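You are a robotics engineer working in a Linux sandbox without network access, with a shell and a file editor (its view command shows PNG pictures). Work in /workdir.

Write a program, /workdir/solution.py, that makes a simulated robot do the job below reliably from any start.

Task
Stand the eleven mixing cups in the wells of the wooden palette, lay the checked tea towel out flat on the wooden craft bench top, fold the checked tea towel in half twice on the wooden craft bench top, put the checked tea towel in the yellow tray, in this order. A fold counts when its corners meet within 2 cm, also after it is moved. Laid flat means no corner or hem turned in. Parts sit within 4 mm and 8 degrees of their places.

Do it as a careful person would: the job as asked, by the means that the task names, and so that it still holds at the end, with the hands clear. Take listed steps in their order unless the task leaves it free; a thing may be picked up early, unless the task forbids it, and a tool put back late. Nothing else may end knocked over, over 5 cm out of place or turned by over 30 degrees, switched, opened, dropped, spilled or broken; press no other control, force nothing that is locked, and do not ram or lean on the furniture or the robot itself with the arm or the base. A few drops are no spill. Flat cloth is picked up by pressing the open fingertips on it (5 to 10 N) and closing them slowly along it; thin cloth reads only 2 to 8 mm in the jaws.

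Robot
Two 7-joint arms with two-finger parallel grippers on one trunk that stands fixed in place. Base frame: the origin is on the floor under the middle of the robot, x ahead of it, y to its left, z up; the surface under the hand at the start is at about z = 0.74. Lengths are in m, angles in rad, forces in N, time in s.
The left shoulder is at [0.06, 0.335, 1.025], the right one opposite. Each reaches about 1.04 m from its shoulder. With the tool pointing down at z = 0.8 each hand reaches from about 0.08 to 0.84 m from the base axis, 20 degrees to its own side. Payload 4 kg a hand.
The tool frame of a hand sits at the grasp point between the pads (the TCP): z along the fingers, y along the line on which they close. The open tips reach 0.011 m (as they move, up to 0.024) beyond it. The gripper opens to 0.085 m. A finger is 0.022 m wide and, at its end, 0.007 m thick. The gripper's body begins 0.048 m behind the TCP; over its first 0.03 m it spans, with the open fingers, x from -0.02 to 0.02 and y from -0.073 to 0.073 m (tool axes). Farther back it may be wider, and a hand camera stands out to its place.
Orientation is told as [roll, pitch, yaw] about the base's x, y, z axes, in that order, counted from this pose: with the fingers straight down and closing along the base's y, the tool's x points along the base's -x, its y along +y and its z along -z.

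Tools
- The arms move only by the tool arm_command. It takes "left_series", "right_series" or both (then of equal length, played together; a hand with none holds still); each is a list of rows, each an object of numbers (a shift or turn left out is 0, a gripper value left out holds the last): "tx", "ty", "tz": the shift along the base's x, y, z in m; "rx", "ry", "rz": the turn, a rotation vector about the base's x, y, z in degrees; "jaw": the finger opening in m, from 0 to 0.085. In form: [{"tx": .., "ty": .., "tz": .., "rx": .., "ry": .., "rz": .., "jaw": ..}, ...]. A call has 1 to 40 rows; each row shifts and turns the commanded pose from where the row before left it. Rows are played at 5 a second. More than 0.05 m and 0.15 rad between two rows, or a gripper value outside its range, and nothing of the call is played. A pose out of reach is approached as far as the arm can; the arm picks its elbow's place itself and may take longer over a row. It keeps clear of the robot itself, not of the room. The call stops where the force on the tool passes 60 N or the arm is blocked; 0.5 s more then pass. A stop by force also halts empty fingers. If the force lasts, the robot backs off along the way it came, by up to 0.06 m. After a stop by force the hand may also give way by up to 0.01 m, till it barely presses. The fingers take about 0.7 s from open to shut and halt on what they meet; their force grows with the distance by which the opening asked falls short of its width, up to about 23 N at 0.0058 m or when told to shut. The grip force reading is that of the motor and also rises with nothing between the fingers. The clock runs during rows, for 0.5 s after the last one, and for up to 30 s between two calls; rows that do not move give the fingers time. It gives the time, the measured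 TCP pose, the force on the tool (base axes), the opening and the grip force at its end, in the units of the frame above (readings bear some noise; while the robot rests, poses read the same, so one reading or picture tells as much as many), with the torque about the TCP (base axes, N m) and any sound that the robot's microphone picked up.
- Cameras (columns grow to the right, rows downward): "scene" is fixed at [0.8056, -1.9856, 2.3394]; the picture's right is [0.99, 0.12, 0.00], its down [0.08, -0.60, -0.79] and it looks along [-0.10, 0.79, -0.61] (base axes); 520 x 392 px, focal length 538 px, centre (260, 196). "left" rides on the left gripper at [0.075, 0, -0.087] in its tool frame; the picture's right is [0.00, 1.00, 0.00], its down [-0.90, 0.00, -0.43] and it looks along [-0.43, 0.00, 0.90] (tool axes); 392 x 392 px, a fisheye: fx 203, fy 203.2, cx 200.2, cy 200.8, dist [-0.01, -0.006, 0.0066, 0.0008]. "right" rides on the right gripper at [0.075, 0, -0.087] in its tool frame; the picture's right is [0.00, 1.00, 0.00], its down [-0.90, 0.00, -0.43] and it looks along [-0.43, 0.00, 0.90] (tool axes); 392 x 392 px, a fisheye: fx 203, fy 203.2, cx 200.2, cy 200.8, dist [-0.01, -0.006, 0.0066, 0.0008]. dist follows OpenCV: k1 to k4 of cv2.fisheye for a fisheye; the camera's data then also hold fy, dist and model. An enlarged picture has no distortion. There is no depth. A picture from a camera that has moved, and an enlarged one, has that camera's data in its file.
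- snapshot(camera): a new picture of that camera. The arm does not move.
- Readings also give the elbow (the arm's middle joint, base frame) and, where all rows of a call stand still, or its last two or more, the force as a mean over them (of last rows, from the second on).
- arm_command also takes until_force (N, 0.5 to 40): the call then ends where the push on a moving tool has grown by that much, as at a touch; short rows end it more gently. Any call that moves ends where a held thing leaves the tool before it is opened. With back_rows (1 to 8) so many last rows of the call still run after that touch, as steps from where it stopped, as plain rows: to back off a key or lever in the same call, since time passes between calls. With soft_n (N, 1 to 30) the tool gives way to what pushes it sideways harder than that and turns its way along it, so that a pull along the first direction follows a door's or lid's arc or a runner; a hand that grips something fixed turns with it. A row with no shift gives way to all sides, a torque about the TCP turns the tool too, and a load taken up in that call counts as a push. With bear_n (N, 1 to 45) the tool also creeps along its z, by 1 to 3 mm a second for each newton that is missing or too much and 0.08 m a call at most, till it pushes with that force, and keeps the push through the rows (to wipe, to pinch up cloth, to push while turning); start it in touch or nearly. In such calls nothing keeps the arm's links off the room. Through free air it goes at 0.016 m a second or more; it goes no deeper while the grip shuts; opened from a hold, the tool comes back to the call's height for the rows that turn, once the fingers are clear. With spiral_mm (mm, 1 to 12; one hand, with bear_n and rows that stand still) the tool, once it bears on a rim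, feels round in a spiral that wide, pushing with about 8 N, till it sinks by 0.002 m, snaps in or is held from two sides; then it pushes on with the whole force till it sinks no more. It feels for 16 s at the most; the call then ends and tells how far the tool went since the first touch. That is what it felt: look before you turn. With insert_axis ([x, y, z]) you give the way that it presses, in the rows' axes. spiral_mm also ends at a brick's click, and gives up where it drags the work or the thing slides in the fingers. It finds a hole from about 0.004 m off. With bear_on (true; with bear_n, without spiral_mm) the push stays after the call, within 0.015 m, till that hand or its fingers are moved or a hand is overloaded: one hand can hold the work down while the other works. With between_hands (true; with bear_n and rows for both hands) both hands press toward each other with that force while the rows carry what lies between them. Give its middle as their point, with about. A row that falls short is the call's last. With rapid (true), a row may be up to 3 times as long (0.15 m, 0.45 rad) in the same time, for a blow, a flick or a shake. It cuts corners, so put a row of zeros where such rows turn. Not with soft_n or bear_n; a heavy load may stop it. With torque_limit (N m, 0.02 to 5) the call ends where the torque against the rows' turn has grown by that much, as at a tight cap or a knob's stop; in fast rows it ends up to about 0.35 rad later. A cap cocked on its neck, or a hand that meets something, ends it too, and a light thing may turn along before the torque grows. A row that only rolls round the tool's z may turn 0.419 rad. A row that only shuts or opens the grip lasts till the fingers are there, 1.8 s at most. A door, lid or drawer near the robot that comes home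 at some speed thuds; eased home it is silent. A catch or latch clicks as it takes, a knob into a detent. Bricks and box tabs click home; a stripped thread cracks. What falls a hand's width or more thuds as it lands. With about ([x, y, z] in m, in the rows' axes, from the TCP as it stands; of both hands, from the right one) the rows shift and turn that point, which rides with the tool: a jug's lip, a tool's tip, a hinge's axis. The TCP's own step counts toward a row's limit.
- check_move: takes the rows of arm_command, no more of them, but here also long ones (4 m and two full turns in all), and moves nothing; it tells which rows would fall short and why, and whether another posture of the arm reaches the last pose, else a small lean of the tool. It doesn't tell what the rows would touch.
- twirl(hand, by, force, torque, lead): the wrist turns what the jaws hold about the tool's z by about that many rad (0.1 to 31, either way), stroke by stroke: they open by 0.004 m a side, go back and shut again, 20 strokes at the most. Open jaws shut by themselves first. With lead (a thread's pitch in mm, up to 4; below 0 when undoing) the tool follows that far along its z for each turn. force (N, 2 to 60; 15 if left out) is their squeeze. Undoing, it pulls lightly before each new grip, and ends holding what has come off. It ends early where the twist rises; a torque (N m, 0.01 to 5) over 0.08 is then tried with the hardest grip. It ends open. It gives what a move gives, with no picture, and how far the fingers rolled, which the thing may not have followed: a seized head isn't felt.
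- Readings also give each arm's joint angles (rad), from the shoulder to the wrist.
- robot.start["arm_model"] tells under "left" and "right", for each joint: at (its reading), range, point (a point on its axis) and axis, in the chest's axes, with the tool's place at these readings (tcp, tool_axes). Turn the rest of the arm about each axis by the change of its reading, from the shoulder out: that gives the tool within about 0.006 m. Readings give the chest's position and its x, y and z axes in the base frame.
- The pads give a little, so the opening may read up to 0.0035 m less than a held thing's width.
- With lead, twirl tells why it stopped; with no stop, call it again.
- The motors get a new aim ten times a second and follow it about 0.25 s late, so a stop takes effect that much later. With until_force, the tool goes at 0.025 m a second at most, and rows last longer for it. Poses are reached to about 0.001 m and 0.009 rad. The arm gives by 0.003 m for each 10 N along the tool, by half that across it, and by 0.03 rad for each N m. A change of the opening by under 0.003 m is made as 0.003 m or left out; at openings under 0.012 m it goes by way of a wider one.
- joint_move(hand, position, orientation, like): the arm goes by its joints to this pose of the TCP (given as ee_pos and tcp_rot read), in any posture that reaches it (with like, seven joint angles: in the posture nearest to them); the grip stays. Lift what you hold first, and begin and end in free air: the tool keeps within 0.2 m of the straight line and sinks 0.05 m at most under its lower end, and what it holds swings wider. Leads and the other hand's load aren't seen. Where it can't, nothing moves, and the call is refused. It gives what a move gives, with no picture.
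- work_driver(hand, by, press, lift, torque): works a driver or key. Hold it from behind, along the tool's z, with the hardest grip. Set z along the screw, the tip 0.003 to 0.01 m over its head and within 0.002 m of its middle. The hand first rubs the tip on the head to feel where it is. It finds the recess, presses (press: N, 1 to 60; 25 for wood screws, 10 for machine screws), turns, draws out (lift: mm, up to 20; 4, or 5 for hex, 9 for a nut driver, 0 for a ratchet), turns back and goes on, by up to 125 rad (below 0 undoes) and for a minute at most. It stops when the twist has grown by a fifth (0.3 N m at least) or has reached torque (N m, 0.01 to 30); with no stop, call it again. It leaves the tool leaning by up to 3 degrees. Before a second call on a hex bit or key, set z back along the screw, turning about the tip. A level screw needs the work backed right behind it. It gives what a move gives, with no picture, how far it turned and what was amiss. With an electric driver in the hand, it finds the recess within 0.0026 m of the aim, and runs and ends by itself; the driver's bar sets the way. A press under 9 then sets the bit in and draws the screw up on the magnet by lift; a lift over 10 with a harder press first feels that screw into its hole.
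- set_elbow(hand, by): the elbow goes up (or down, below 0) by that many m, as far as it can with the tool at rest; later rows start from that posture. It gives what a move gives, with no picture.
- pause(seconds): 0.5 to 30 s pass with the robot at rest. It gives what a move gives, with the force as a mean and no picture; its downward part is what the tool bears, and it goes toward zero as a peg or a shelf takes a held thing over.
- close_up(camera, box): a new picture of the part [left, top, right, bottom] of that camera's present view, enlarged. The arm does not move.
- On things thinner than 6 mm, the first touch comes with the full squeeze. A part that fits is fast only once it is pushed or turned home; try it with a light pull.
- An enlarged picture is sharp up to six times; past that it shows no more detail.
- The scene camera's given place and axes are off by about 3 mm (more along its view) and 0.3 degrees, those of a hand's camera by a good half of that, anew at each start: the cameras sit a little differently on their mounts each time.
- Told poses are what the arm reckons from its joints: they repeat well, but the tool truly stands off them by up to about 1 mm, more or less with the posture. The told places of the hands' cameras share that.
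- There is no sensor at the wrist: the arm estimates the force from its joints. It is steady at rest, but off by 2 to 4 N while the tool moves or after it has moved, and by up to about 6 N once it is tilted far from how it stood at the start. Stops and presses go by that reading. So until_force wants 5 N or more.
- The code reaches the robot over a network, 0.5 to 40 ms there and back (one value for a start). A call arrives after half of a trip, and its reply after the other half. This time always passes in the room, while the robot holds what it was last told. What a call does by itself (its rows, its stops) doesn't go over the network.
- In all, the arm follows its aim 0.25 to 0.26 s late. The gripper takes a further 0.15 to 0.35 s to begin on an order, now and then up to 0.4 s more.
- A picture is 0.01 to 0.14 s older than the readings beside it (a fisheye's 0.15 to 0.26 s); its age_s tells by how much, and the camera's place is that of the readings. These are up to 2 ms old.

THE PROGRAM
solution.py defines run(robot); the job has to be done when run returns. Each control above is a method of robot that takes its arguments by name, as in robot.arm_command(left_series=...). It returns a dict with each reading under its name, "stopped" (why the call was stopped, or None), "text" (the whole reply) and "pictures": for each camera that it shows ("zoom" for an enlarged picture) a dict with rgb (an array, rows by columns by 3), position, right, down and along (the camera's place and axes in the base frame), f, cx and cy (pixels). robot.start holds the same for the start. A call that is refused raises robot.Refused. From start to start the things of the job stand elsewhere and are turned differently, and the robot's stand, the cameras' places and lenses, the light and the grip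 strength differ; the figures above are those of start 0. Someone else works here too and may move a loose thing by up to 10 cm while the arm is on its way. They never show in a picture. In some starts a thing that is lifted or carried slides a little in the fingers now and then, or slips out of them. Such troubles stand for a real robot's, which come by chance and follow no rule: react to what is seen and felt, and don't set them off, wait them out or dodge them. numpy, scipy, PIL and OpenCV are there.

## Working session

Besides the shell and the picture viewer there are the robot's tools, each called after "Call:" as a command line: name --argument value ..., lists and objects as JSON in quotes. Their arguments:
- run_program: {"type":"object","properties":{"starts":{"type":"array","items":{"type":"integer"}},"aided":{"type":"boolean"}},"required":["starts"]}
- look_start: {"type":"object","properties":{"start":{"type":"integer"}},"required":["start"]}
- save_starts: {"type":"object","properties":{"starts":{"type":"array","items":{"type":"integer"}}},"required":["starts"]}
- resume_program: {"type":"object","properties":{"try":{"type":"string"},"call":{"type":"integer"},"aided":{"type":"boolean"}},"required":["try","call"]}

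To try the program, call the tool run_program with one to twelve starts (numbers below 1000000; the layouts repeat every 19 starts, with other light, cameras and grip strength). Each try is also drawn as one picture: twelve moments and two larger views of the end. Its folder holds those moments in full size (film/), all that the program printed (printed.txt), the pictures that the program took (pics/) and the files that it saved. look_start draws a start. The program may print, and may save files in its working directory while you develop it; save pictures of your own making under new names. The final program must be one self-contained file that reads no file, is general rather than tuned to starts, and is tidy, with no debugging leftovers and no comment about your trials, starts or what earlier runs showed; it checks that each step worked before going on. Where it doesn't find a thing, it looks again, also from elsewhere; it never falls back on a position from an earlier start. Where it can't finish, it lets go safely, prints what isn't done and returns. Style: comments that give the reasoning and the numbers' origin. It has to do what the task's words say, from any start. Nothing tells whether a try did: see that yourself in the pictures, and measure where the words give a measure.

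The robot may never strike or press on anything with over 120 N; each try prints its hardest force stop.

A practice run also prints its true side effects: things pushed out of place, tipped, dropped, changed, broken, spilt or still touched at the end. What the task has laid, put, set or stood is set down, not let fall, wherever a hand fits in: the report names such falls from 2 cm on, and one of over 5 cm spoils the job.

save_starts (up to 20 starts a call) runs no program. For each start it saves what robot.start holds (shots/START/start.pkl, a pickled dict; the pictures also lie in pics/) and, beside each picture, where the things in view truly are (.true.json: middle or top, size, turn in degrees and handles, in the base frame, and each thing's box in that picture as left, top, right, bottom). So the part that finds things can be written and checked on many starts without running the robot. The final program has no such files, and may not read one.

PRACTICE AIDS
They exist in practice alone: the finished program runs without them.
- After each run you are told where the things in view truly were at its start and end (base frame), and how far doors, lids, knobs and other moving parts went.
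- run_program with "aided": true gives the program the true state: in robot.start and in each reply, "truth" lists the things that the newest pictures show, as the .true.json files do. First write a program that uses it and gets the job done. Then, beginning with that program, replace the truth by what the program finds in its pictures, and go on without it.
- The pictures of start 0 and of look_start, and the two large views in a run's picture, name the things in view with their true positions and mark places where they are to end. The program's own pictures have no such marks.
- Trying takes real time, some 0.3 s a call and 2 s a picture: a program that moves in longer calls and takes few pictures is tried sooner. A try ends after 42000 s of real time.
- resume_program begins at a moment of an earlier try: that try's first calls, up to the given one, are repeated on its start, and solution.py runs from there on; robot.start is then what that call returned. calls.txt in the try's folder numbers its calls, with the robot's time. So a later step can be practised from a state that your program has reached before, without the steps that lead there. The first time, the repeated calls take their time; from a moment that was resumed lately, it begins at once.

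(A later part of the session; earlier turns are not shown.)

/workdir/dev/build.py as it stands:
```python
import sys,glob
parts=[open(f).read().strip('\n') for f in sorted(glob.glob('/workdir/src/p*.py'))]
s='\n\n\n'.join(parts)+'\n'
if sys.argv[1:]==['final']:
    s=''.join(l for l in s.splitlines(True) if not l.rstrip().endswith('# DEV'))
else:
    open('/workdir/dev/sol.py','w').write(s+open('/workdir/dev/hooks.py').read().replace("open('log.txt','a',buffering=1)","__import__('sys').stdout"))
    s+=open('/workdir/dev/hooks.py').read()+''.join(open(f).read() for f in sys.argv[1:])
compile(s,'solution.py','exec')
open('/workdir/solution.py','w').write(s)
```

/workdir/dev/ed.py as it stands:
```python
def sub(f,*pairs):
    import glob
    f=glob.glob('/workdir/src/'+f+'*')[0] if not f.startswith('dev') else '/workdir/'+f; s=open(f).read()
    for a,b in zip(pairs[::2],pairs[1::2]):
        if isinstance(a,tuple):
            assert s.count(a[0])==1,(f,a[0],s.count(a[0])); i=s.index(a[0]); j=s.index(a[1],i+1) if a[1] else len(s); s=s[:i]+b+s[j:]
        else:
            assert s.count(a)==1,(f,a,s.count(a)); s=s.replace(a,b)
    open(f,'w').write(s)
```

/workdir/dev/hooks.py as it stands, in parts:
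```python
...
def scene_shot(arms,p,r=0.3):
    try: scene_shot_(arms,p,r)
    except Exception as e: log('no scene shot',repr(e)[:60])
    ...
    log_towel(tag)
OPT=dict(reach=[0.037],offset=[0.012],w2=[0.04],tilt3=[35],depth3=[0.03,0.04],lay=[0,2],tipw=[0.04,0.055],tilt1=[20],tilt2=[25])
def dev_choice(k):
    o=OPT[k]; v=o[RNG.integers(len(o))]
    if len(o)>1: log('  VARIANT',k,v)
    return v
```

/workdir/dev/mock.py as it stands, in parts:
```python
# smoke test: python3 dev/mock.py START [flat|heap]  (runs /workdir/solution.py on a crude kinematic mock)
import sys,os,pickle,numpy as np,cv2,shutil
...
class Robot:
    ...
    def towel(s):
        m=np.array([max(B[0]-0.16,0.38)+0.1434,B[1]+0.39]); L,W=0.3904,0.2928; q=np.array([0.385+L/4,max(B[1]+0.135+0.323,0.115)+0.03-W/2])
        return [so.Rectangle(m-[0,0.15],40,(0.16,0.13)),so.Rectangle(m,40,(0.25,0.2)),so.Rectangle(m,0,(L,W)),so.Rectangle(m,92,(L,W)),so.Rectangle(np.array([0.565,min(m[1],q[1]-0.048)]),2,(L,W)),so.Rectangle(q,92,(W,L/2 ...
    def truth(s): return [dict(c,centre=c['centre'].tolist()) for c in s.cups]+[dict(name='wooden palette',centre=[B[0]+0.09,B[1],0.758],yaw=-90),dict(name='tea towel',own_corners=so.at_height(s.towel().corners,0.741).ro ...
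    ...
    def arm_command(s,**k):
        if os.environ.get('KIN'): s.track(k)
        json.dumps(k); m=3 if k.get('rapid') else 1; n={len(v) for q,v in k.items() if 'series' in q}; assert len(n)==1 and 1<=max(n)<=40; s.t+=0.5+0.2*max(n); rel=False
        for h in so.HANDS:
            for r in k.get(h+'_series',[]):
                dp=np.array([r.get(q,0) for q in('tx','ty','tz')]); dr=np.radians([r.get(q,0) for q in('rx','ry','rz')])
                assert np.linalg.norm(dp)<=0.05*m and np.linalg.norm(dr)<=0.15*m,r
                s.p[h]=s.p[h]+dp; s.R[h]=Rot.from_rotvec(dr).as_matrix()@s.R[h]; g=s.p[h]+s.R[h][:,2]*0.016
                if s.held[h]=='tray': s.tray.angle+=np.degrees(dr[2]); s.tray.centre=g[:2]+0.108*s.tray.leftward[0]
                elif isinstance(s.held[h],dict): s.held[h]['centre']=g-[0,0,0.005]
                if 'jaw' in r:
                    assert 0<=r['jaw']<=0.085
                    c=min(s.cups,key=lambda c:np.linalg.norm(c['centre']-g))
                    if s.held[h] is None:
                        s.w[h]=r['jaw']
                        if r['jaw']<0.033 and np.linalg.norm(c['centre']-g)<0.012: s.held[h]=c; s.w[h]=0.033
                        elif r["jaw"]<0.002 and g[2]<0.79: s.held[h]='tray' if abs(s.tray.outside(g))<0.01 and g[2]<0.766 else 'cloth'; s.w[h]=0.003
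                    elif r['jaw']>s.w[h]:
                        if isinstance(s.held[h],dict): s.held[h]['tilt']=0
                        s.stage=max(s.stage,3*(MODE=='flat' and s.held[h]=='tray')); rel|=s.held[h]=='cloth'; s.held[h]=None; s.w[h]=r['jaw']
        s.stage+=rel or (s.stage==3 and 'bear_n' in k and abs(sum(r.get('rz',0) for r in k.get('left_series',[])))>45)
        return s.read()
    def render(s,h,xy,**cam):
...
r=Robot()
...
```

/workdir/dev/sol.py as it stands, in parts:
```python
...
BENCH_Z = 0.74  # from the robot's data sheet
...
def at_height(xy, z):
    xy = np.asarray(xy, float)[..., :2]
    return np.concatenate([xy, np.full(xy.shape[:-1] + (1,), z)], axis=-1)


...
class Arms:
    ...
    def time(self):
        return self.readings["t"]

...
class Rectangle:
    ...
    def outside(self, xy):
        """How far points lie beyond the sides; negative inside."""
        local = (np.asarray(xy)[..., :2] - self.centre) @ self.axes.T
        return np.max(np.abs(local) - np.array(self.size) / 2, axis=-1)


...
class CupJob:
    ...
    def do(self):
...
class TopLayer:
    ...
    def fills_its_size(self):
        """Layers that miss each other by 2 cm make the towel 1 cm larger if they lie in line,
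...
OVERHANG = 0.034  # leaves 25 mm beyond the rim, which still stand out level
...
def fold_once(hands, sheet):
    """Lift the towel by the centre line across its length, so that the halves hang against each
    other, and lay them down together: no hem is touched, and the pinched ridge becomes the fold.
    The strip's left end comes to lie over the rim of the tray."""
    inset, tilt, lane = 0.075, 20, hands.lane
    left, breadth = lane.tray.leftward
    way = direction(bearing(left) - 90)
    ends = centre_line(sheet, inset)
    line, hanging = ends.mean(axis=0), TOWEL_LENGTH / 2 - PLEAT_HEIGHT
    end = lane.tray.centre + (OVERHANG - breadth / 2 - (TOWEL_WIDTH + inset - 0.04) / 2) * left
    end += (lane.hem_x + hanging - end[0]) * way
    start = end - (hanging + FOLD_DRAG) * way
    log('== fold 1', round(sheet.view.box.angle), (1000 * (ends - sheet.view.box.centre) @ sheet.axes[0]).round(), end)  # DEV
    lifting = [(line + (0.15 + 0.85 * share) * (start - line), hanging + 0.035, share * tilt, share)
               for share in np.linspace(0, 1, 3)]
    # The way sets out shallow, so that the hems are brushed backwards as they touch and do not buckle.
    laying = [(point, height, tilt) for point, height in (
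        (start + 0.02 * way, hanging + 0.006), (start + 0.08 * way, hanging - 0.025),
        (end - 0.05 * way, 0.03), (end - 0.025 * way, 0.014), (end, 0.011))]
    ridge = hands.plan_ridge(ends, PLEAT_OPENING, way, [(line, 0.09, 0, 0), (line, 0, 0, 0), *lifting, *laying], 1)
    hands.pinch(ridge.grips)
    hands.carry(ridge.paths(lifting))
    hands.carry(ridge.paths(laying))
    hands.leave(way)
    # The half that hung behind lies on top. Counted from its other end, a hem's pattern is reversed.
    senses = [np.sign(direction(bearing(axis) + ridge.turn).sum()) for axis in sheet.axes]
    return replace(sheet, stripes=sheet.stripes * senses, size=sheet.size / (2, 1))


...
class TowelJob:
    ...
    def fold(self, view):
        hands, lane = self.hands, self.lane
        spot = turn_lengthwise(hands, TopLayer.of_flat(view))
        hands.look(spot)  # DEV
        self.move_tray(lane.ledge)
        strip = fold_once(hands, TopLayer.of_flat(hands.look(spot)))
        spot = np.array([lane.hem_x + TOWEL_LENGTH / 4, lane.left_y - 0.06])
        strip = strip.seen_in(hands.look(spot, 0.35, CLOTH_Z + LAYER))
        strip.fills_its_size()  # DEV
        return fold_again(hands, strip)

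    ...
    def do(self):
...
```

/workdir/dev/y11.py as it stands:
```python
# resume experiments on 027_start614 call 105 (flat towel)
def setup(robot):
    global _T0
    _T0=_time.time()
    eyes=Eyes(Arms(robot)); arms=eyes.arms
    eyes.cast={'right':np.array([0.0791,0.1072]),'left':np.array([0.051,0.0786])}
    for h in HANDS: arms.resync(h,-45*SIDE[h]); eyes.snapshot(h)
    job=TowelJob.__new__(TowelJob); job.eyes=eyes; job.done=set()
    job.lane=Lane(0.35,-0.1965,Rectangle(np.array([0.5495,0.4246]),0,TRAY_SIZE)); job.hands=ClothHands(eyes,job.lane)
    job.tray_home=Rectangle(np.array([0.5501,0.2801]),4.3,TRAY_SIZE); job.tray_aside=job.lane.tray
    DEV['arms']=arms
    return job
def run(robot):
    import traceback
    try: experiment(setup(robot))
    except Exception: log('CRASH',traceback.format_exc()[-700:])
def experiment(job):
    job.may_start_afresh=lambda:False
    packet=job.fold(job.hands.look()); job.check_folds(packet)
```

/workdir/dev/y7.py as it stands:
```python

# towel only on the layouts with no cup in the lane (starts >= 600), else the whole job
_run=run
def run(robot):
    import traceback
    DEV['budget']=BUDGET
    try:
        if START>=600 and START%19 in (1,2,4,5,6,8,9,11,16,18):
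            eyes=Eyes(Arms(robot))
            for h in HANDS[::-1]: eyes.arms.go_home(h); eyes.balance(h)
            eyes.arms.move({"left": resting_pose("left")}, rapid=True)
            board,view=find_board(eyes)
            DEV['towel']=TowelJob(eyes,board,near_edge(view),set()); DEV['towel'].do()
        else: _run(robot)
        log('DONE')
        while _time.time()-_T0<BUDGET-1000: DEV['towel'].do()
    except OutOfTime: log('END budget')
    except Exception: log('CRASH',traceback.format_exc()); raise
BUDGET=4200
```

```bash
cd /workdir && python3 - <<'EOF'
import sys; sys.path.insert(0,'dev')
from ed import sub
sub('dev/mock.py',
"q=np.array([0.384+L/4,max(B[1]+0.135+0.196,-0.025)])","q=np.array([0.385+L/4,max(B[1]+0.135+0.323,0.115)+0.03-W/2])",
"so.Rectangle(q,92,(W,L/2)),so.Rectangle(q,92,(W,L/2))","so.Rectangle(np.array([0.565,min(m[1],q[1]-0.048)]),2,(L,W)),so.Rectangle(q,92,(W,L/2))",
"        s.stage+=rel\n","        s.stage+=rel or (s.stage==3 and 'bear_n' in k and abs(sum(r.get('rz',0) for r in k.get('left_series',[])))>45)\n",
'if r["jaw"]<0.002 and g[2]<0.785: s.held[h]=\'tray\' if abs(s.tray.outside(g))<0.01 else','if r["jaw"]<0.002 and g[2]<0.79: s.held[h]=\'tray\' if abs(s.tray.outside(g))<0.01 and g[2]<0.766 else')
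EOF
python3 dev/build.py dev/y11.py && KIN=1 N=40 python3 dev/mock.py 614 exp 2>&1 | cut -c1-220
```

```text
[9 17s 7r]   TRUE  [[0.697, -0.13, 0.741], [0.683, 0.26, 0.741], [0.39, 0.25, 0.741], [0.404, -0.14, 0.741]] 1 0.74
[9 17s 7r] == turn -88 [0.5434 0.0599] [ 0.5702 -0.0381]
[10 17s 7r]   ridge [('left', array([0.6497, 0.0636]), -178, 0), ('right', array([0.437 , 0.0562]), 2, 0)]
[14 27s 7r] slid [array([0, 0, 0]), array([0, 0, 0])]
[22 30s 12r] look [([0.756, 0.117], 0, 0.05), ([0.364, 0.103], 1, 0.05), ([0.766, -0.176], 1, 0.05), ([0.375, -0.189], 2, 0.08)] hems [6.0, 8.0, 6.5, 6.0, 6.0, 8.0, 8.0, 
[22 30s 12r]   TRUE  [[0.375, -0.19, 0.741], [0.765, -0.176, 0.741], [0.755, 0.117, 0.741], [0.365, 0.103, 0.741]] 1 0.74
[26 34s 13r] yellow tray Rectangle(centre=array([0.5519, 0.279 ]), angle=3.945185899734497, size=(0.27106304931640623, 0.22147396850585938))
[29 36s 14r] yellow tray Rectangle(centre=array([0.552 , 0.2788]), angle=4.118189811706543, size=(0.27133758544921877, 0.22131907653808594))
[32 38s 14r] follow tray [0. 0. 0.]
[41 46s 15r] yellow tray Rectangle(centre=array([0.4542, 0.2363]), angle=0.0, size=(0.2715, 0.22199998474121094))
[48 49s 20r] look [([0.756, 0.117], 0, 0.05), ([0.364, 0.104], 1, 0.05), ([0.766, -0.176], 1, 0.05), ([0.375, -0.189], 2, 0.08)] hems [6.0, 8.0, 6.5, 6.0, 6.0, 8.0, 8.0, 
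[48 49s 20r]   TRUE  [[0.375, -0.19, 0.741], [0.765, -0.176, 0.741], [0.755, 0.117, 0.741], [0.365, 0.103, 0.741]] 1 0.74
[48 49s 20r] == fold 1 2 [0. 0.] [ 0.5662 -0.0036]
[49 49s 20r]   ridge [('left', array([0.5625, 0.035 ]), -88, 0), ('right', array([ 0.5687, -0.1427]), -88, 0)]
[52 59s 20r] pinched [('left', array([0.5625, 0.035 ]), 0.003, array([0, 0, 0]), 0.7666415568635496), ('right', array([ 0.5687, -0.1427]), 0.003, array([0, 0, 0]), 0.7666
[53 60s 20r]   lifted [0.003, 0.003]
[54 65s 20r]   tips [array([0.287 , 0.0853, 0.9542]), array([ 0.287 , -0.0925,  0.9542])] [0.003, 0.003]
[54 65s 20r]   TRUE carried [[0.375, -0.19, 0.741], [0.765, -0.176, 0.741], [0.755, 0.117, 0.741], [0.365, 0.103, 0.741]] 1 0.74
[55 69s 20r]   tips [array([0.5662, 0.0853, 0.751 ]), array([ 0.5662, -0.0925,  0.751 ])] [0.003, 0.003]
[55 69s 20r]   TRUE carried [[0.375, -0.19, 0.741], [0.765, -0.176, 0.741], [0.755, 0.117, 0.741], [0.365, 0.103, 0.741]] 1 0.74
[64 79s 25r] look [([0.39, -0.137], 1, 0.05), ([0.381, 0.153], 0, 0.06), ([0.585, -0.131], 2, 0.06), ([0.574, 0.16], 1, 0.07)] hems [6.0, 4.0, 4.0, 6.0, 4.0, 6.0, 6.0, 4.
[64 79s 25r]   TRUE  [[0.585, -0.131, 0.741], [0.575, 0.161, 0.741], [0.38, 0.155, 0.741], [0.39, -0.138, 0.741]] 1 0.74
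[64 79s 25r] RESULT [195. 195.] share 0.495 body [-0. -3.] box [ 0. -2.]
[64 79s 25r] == fold 2 [[0.3884 0.1465]
 [0.5671 0.1529]] [[ 0.3905 -0.1371]
 [ 0.5846 -0.1303]] overhang [0.0202 0.0266]
[65 79s 25r]   ridge [('left', array([0.5422, 0.152 ]), 2, 0), ('right', array([0.4133, 0.1474]), 182, -10)]
[69 83s 27r]   TRUE down [[0.585, -0.131, 0.741], [0.575, 0.161, 0.741], [0.38, 0.155, 0.741], [0.39, -0.138, 0.741]] 1 0.74
[72 85s 29r]   TRUE up [[0.585, -0.131, 0.741], [0.575, 0.161, 0.741], [0.38, 0.155, 0.741], [0.39, -0.138, 0.741]] 1 0.74
[75 86s 30r]   TRUE shut [[0.585, -0.131, 0.741], [0.575, 0.161, 0.741], [0.38, 0.155, 0.741], [0.39, -0.138, 0.741]] 1 0.74
[75 86s 30r] scooped [(0.003, array([0, 0, 0]), array([0.5432, 0.1227, 0.7741])), (0.003, array([0, 0, 0]), array([0.4144, 0.1181, 0.7758]))]
[76 90s 30r]   tips [array([ 0.5512, -0.1115,  0.754 ]), array([ 0.4224, -0.116 ,  0.7559])] [0.003, 0.003]
[76 90s 30r]   TRUE carried [[0.585, -0.131, 0.741], [0.575, 0.161, 0.741], [0.38, 0.155, 0.741], [0.39, -0.138, 0.741]] 1 0.74
[79 90s 32r]   TRUE over [[0.585, -0.131, 0.741], [0.575, 0.161, 0.741], [0.38, 0.155, 0.741], [0.39, -0.138, 0.741]] 1 0.74
[88 97s 36r] look [([0.576, 0.014], 0, 0.04), ([0.384, 0.007], 1, 0.05), ([0.581, -0.13], 1, 0.05), ([0.389, -0.137], 2, 0.06)] hems [3.0, 4.0, 3.0, 4.0, 4.0, 3.0, 4.0, 3
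[88 97s 36r]   TRUE  [[0.388, -0.138, 0.741], [0.583, -0.131, 0.741], [0.578, 0.015, 0.741], [0.383, 0.008, 0.741]] 1 0.74
[88 97s 36r]   layers [[2.0, 2.0], [-14.0, -13.0], [-14.0, -13.0]]
[88 97s 36r] RESULT est 21.1
[88 97s 36r] RESULT [146. 195. 244.] share 0.243 body [-2. -3.] box [-2. -3.]
[88 97s 37r]   layers [[2.0, 2.0], [-14.0, -13.0], [-14.0, -13.0]]
3 clear 0.211 | l [0.42  0.34  1.006] span,q5,q6,q6,q7,ely [0.51 0.02 1.24 1.39 1.58 0.34] | r [ 0.57  -0.016  1.059] span,q5,q6,q6,q7,ely [ 0.71  0.25  1.41  1.79  0.92 -0.21]
11 clear -0.025 | l [0.65  0.064 0.828] span,q5,q6,q6,q7,ely [0.66 0.39 1.13 1.29 2.49 0.35] | r [0.437 0.056 0.828] span,q5,q6,q6,q7,ely [ 0.69  0.23  0.97  1.69  0.78 -0.14]
12 clear 0.023 | l [0.65  0.064 0.743] span,q5,q6,q6,q7,ely [0.66 0.42 1.12 1.22 2.48 0.24] | r [0.437 0.056 0.743] span,q5,q6,q6,q7,ely [ 0.55  0.02  0.78  0.9   0.78 -0.11]
13 clear 0.023 | l [0.65  0.064 0.743] span,q5,q6,q6,q7,ely [0.65 0.42 1.12 1.12 2.46 0.24] | r [0.437 0.056 0.743] span,q5,q6,q6,q7,ely [ 0.55  0.02  0.78  0.78  0.78 -0.11]
14 clear 0.021 | l [0.57  0.068 0.743] span,q5,q6,q6,q7,ely [0.64 0.39 0.86 1.09 2.36 0.26] | r [ 0.57  -0.144  0.743] span,q5,q6,q6,q7,ely [ 0.55  0.49  0.73  0.86  0.86 -0.12]
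15 clear 0.023 | l [0.57  0.068 0.823] span,q5,q6,q6,q7,ely [0.59 0.05 0.95 1.04 1.06 0.21] | r [ 0.57  -0.144  0.823] span,q5,q6,q6,q7,ely [ 0.56  0.46  0.94  1.03  0.9  -0.31]
16 clear 0.087 | l [0.42  0.34  1.006] span,q5,q6,q6,q7,ely [0.54 0.05 1.02 1.24 1.6  0.34] | r [ 0.57  -0.113  1.059] span,q5,q6,q6,q7,ely [ 0.67  0.39  1.17  1.68  0.98 -0.29]
23 clear 0.356 | r [ 0.42  -0.42   1.006] span,q5,q6,q6,q7,ely [ 0.61  0.29  1.26  1.52  1.68 -0.35]
24 clear 0.578 | l [0.474 0.425 1.059] span,q5,q6,q6,q7,ely [0.56 0.07 1.26 1.45 1.48 0.34]
27 clear 0.561 | l [0.477 0.279 1.059] span,q5,q6,q6,q7,ely [0.56 0.05 1.44 1.45 0.11 0.33]
30 clear 0.469 | l [0.56  0.171 0.823] span,q5,q6,q6,q7,ely [0.54 0.09 0.93 1.24 0.31 0.29]
33 clear 0.469 | l [0.56  0.171 0.773] span,q5,q6,q6,q7,ely [0.54 0.1  0.81 0.87 0.3  0.23]
34 clear 0.470 | l [0.56  0.171 0.753] span,q5,q6,q6,q7,ely [0.53 0.1  0.77 0.77 0.3  0.23]
35 clear 0.470 | l [0.56  0.171 0.753] span,q5,q6,q6,q7,ely [0.53 0.1  0.77 0.77 0.3  0.23]
36 clear 0.411 | l [0.455 0.128 0.753] span,q5,q6,q6,q7,ely [0.52 0.1  0.59 0.73 0.38 0.22]
37 clear 0.411 | l [0.455 0.128 0.753] span,q5,q6,q6,q7,ely [0.45 0.1  0.59 0.59 0.38 0.2 ]
38 clear 0.410 | l [0.455 0.128 0.823] span,q5,q6,q6,q7,ely [0.46 0.09 0.68 0.78 0.4  0.22]
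39 clear 0.445 | l [0.38  0.236 1.059] span,q5,q6,q6,q7,ely [0.5  0.05 0.95 1.4  0.37 0.33]
42 clear 0.297 | l [0.42  0.34  1.006] span,q5,q6,q6,q7,ely [0.49 0.03 1.24 1.39 1.64 0.33] | r [ 0.57  -0.113  1.059] span,q5,q6,q6,q7,ely [ 0.67  0.37  1.28  1.68  1.58 -0.3 ]
50 clear 0.038 | l [0.563 0.035 0.828] span,q5,q6,q6,q7,ely [0.6  0.09 1.04 1.22 1.6  0.32] | r [ 0.569 -0.143  0.828] span,q5,q6,q6,q7,ely [ 0.66  0.35  0.98  1.64  1.81 -0.22]
51 clear 0.038 | l [0.563 0.035 0.743] span,q5,q6,q6,q7,ely [0.59 0.1  0.89 1.   1.08 0.16] | r [ 0.569 -0.143  0.743] span,q5,q6,q6,q7,ely [ 0.55  0.11  0.79  0.91  1.81 -0.21]
52 clear 0.038 | l [0.563 0.035 0.743] span,q5,q6,q6,q7,ely [0.59 0.1  0.89 0.89 1.08 0.15] | r [ 0.569 -0.143  0.743] span,q5,q6,q6,q7,ely [ 0.55  0.11  0.79  0.79  1.8  -0.21]
53 clear 0.038 | l [0.563 0.035 0.763] span,q5,q6,q6,q7,ely [0.59 0.1  0.91 0.93 1.07 0.15] | r [ 0.569 -0.143  0.763] span,q5,q6,q6,q7,ely [ 0.55  0.11  0.81  0.83  1.8  -0.21]
54 clear 0.038 | l [0.287 0.085 0.954] span,q5,q6,q6,q7,ely [0.61 0.21 0.96 1.36 1.07 0.25] | r [ 0.287 -0.092  0.954] span,q5,q6,q6,q7,ely [ 0.57  0.21  0.87  1.36  2.09 -0.21]
55 clear 0.038 | l [0.566 0.085 0.751] span,q5,q6,q6,q7,ely [0.67 0.21 1.28 1.46 1.27 0.24] | r [ 0.566 -0.092  0.751] span,q5,q6,q6,q7,ely [ 0.67  0.21  1.28  1.45  2.07 -0.19]
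56 clear 0.038 | l [0.566 0.085 0.751] span,q5,q6,q6,q7,ely [0.67 0.19 1.46 1.46 1.27 0.18] | r [ 0.566 -0.092  0.751] span,q5,q6,q6,q7,ely [ 0.67  0.2   1.45  1.45  1.86 -0.19]
57 clear 0.038 | l [0.613 0.09  0.838] span,q5,q6,q6,q7,ely [0.72 0.2  1.51 1.84 1.27 0.2 ] | r [ 0.615 -0.096  0.839] span,q5,q6,q6,q7,ely [ 0.72  0.21  1.5   1.85  1.89 -0.19]
58 clear 0.053 | l [0.42  0.34  1.006] span,q5,q6,q6,q7,ely [0.71 0.19 1.24 1.76 1.64 0.33] | r [ 0.485 -0.009  0.979] span,q5,q6,q6,q7,ely [ 0.72  0.33  1.39  1.8   1.77 -0.2 ]
66 clear 0.034 | l [0.542 0.155 0.799] span,q5,q6,q6,q7,ely [0.48 0.9  0.88 1.21 1.55 0.33] | r [0.413 0.15  0.8  ] span,q5,q6,q6,q7,ely [0.71 0.89 1.39 1.83 1.92 0.01]
67 clear 0.052 | l [0.543 0.132 0.76 ] span,q5,q6,q6,q7,ely [0.48 0.97 0.79 0.83 0.69 0.29] | r [0.414 0.128 0.761] span,q5,q6,q6,q7,ely [0.7  0.89 1.7  1.76 1.87 0.  ]
70 clear 0.052 | l [0.543 0.122 0.774] span,q5,q6,q6,q7,ely [0.48 0.97 0.78 0.81 0.68 0.29] | r [0.414 0.118 0.775] span,q5,q6,q6,q7,ely [ 0.69  0.89  1.68  1.7   1.82 -0.01]
73 clear 0.052 | l [0.543 0.122 0.774] span,q5,q6,q6,q7,ely [0.48 0.96 0.81 0.81 0.64 0.28] | r [0.414 0.118 0.775] span,q5,q6,q6,q7,ely [ 0.68  0.88  1.7   1.7   1.81 -0.01]
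76 clear 0.020 | l [ 0.551 -0.111  0.754] span,q5,q6,q6,q7,ely [0.67 0.92 0.81 1.2  0.56 0.27] | r [ 0.423 -0.116  0.755] span,q5,q6,q6,q7,ely [ 0.67  1.13  0.59  1.65  1.78 -0.03]
80 clear 0.025 | l [ 0.551 -0.111  0.754] span,q5,q6,q6,q7,ely [0.67 0.49 1.2  1.2  0.52 0.03] | r [ 0.423 -0.116  0.755] span,q5,q6,q6,q7,ely [ 0.38  1.13  0.59  0.59  1.53 -0.3 ]
81 clear 0.026 | l [ 0.552 -0.171  0.843] span,q5,q6,q6,q7,ely [0.72 0.5  1.24 1.57 0.71 0.03] | r [ 0.425 -0.176  0.845] span,q5,q6,q6,q7,ely [ 0.38  1.12  0.56  0.73  1.94 -0.31]
82 clear 0.041 | l [0.42  0.34  1.006] span,q5,q6,q6,q7,ely [0.69 0.45 1.14 1.43 1.68 0.31] | r [ 0.485 -0.136  0.929] span,q5,q6,q6,q7,ely [ 0.53  0.77  0.75  1.15  1.87 -0.33]
mock time 97.20000000000003
```

Call:
resume_program --try "027_start614" --call 105 --aided true

```text
refused: try: one of 049_start1, 050_start654, 051_start654, 052_start654, 053_start654, 054_start654, 055_start658, 056_start658, 057_start658, 058_start658, 059_start658, 060_start658
```

```bash
cd /workdir && python3 - <<'EOF'
import sys; sys.path.insert(0,'dev')
from ed import sub
sub('p8',"(OVERHANG - breadth / 2","(dev_choice('over') - breadth / 2")
sub('dev/hooks.py',"OPT=dict(reach=[0.037],offset=[0.012],w2=[0.04],tilt3=[35],depth3=[0.03,0.04],lay=[0,2],tipw=[0.04,0.055],tilt1=[20],tilt2=[25])","OPT=dict(over=[0.03,0.037],depth3=[0.03,0.04],tipw=[0.04,0.055])")
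sub('dev/y7.py',"BUDGET=4200","BUDGET=3200","        while _time.time()-_T0<BUDGET-1000: DEV['towel'].do()\n","")
sub('p9',"        strip.fills_its_size()  # DEV\n","        strip.fills_its_size(); scene_shot(hands.arms, at_height(spot, BENCH_Z), 0.17)  # DEV\n")
EOF
python3 dev/build.py dev/y7.py && N=12 python3 dev/mock.py 666 flat 2>&1 | cut -c1-200
```

```text
[1878 2380s 528r] look [([0.641, 0.398], 0, 0.04), ([0.641, 0.253], 1, 0.06), ([0.447, 0.398], 1, 0.06), ([0.447, 0.253], 2, 0.08)] hems [4.0, 3.0, 4.0, 3.0, 4.0, 3.0, 4.
[1878 2380s 528r]   TRUE  [[0.447, 0.252, 0.741], [0.642, 0.252, 0.741], [0.642, 0.399, 0.741], [0.447, 0.399, 0.741]] 1 0.74
[1878 2380s 528r] == unravel 0
[1878 2380s 528r]   VARIANT tipw 0.04
[1883 2388s 528r] pinched [('left', array([0.4874, 0.368 ]), 0.003, array([0, 0, 0]), 0.7716415568635496)]
[1884 2389s 528r]   lifted [0.003]
[1885 2394s 528r]   TRUE hang [[0.447, 0.252, 0.741], [0.642, 0.252, 0.741], [0.642, 0.399, 0.741], [0.447, 0.399, 0.741]] 1 0.74
[1889 2400s 529r] == short 0
[1897 2412s 530r] yellow tray Rectangle(centre=array([0.5437, 0.3254]), angle=0.0, size=(0.27149993896484376, 0.22199996948242187))
[1900 2414s 531r] follow tray [ 0.001   0.     -0.0484]
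[1909 2423s 532r] yellow tray Rectangle(centre=array([0.5445, 0.1387]), angle=0.0, size=(0.26999993896484376, 0.22199996948242187))
[1909 2423s 532r] DONE
Trying again, because the corners of the folded towel do not meet.
Leaving the towel, because the towel does not lie flat.
mock time 2422.600000000007
```

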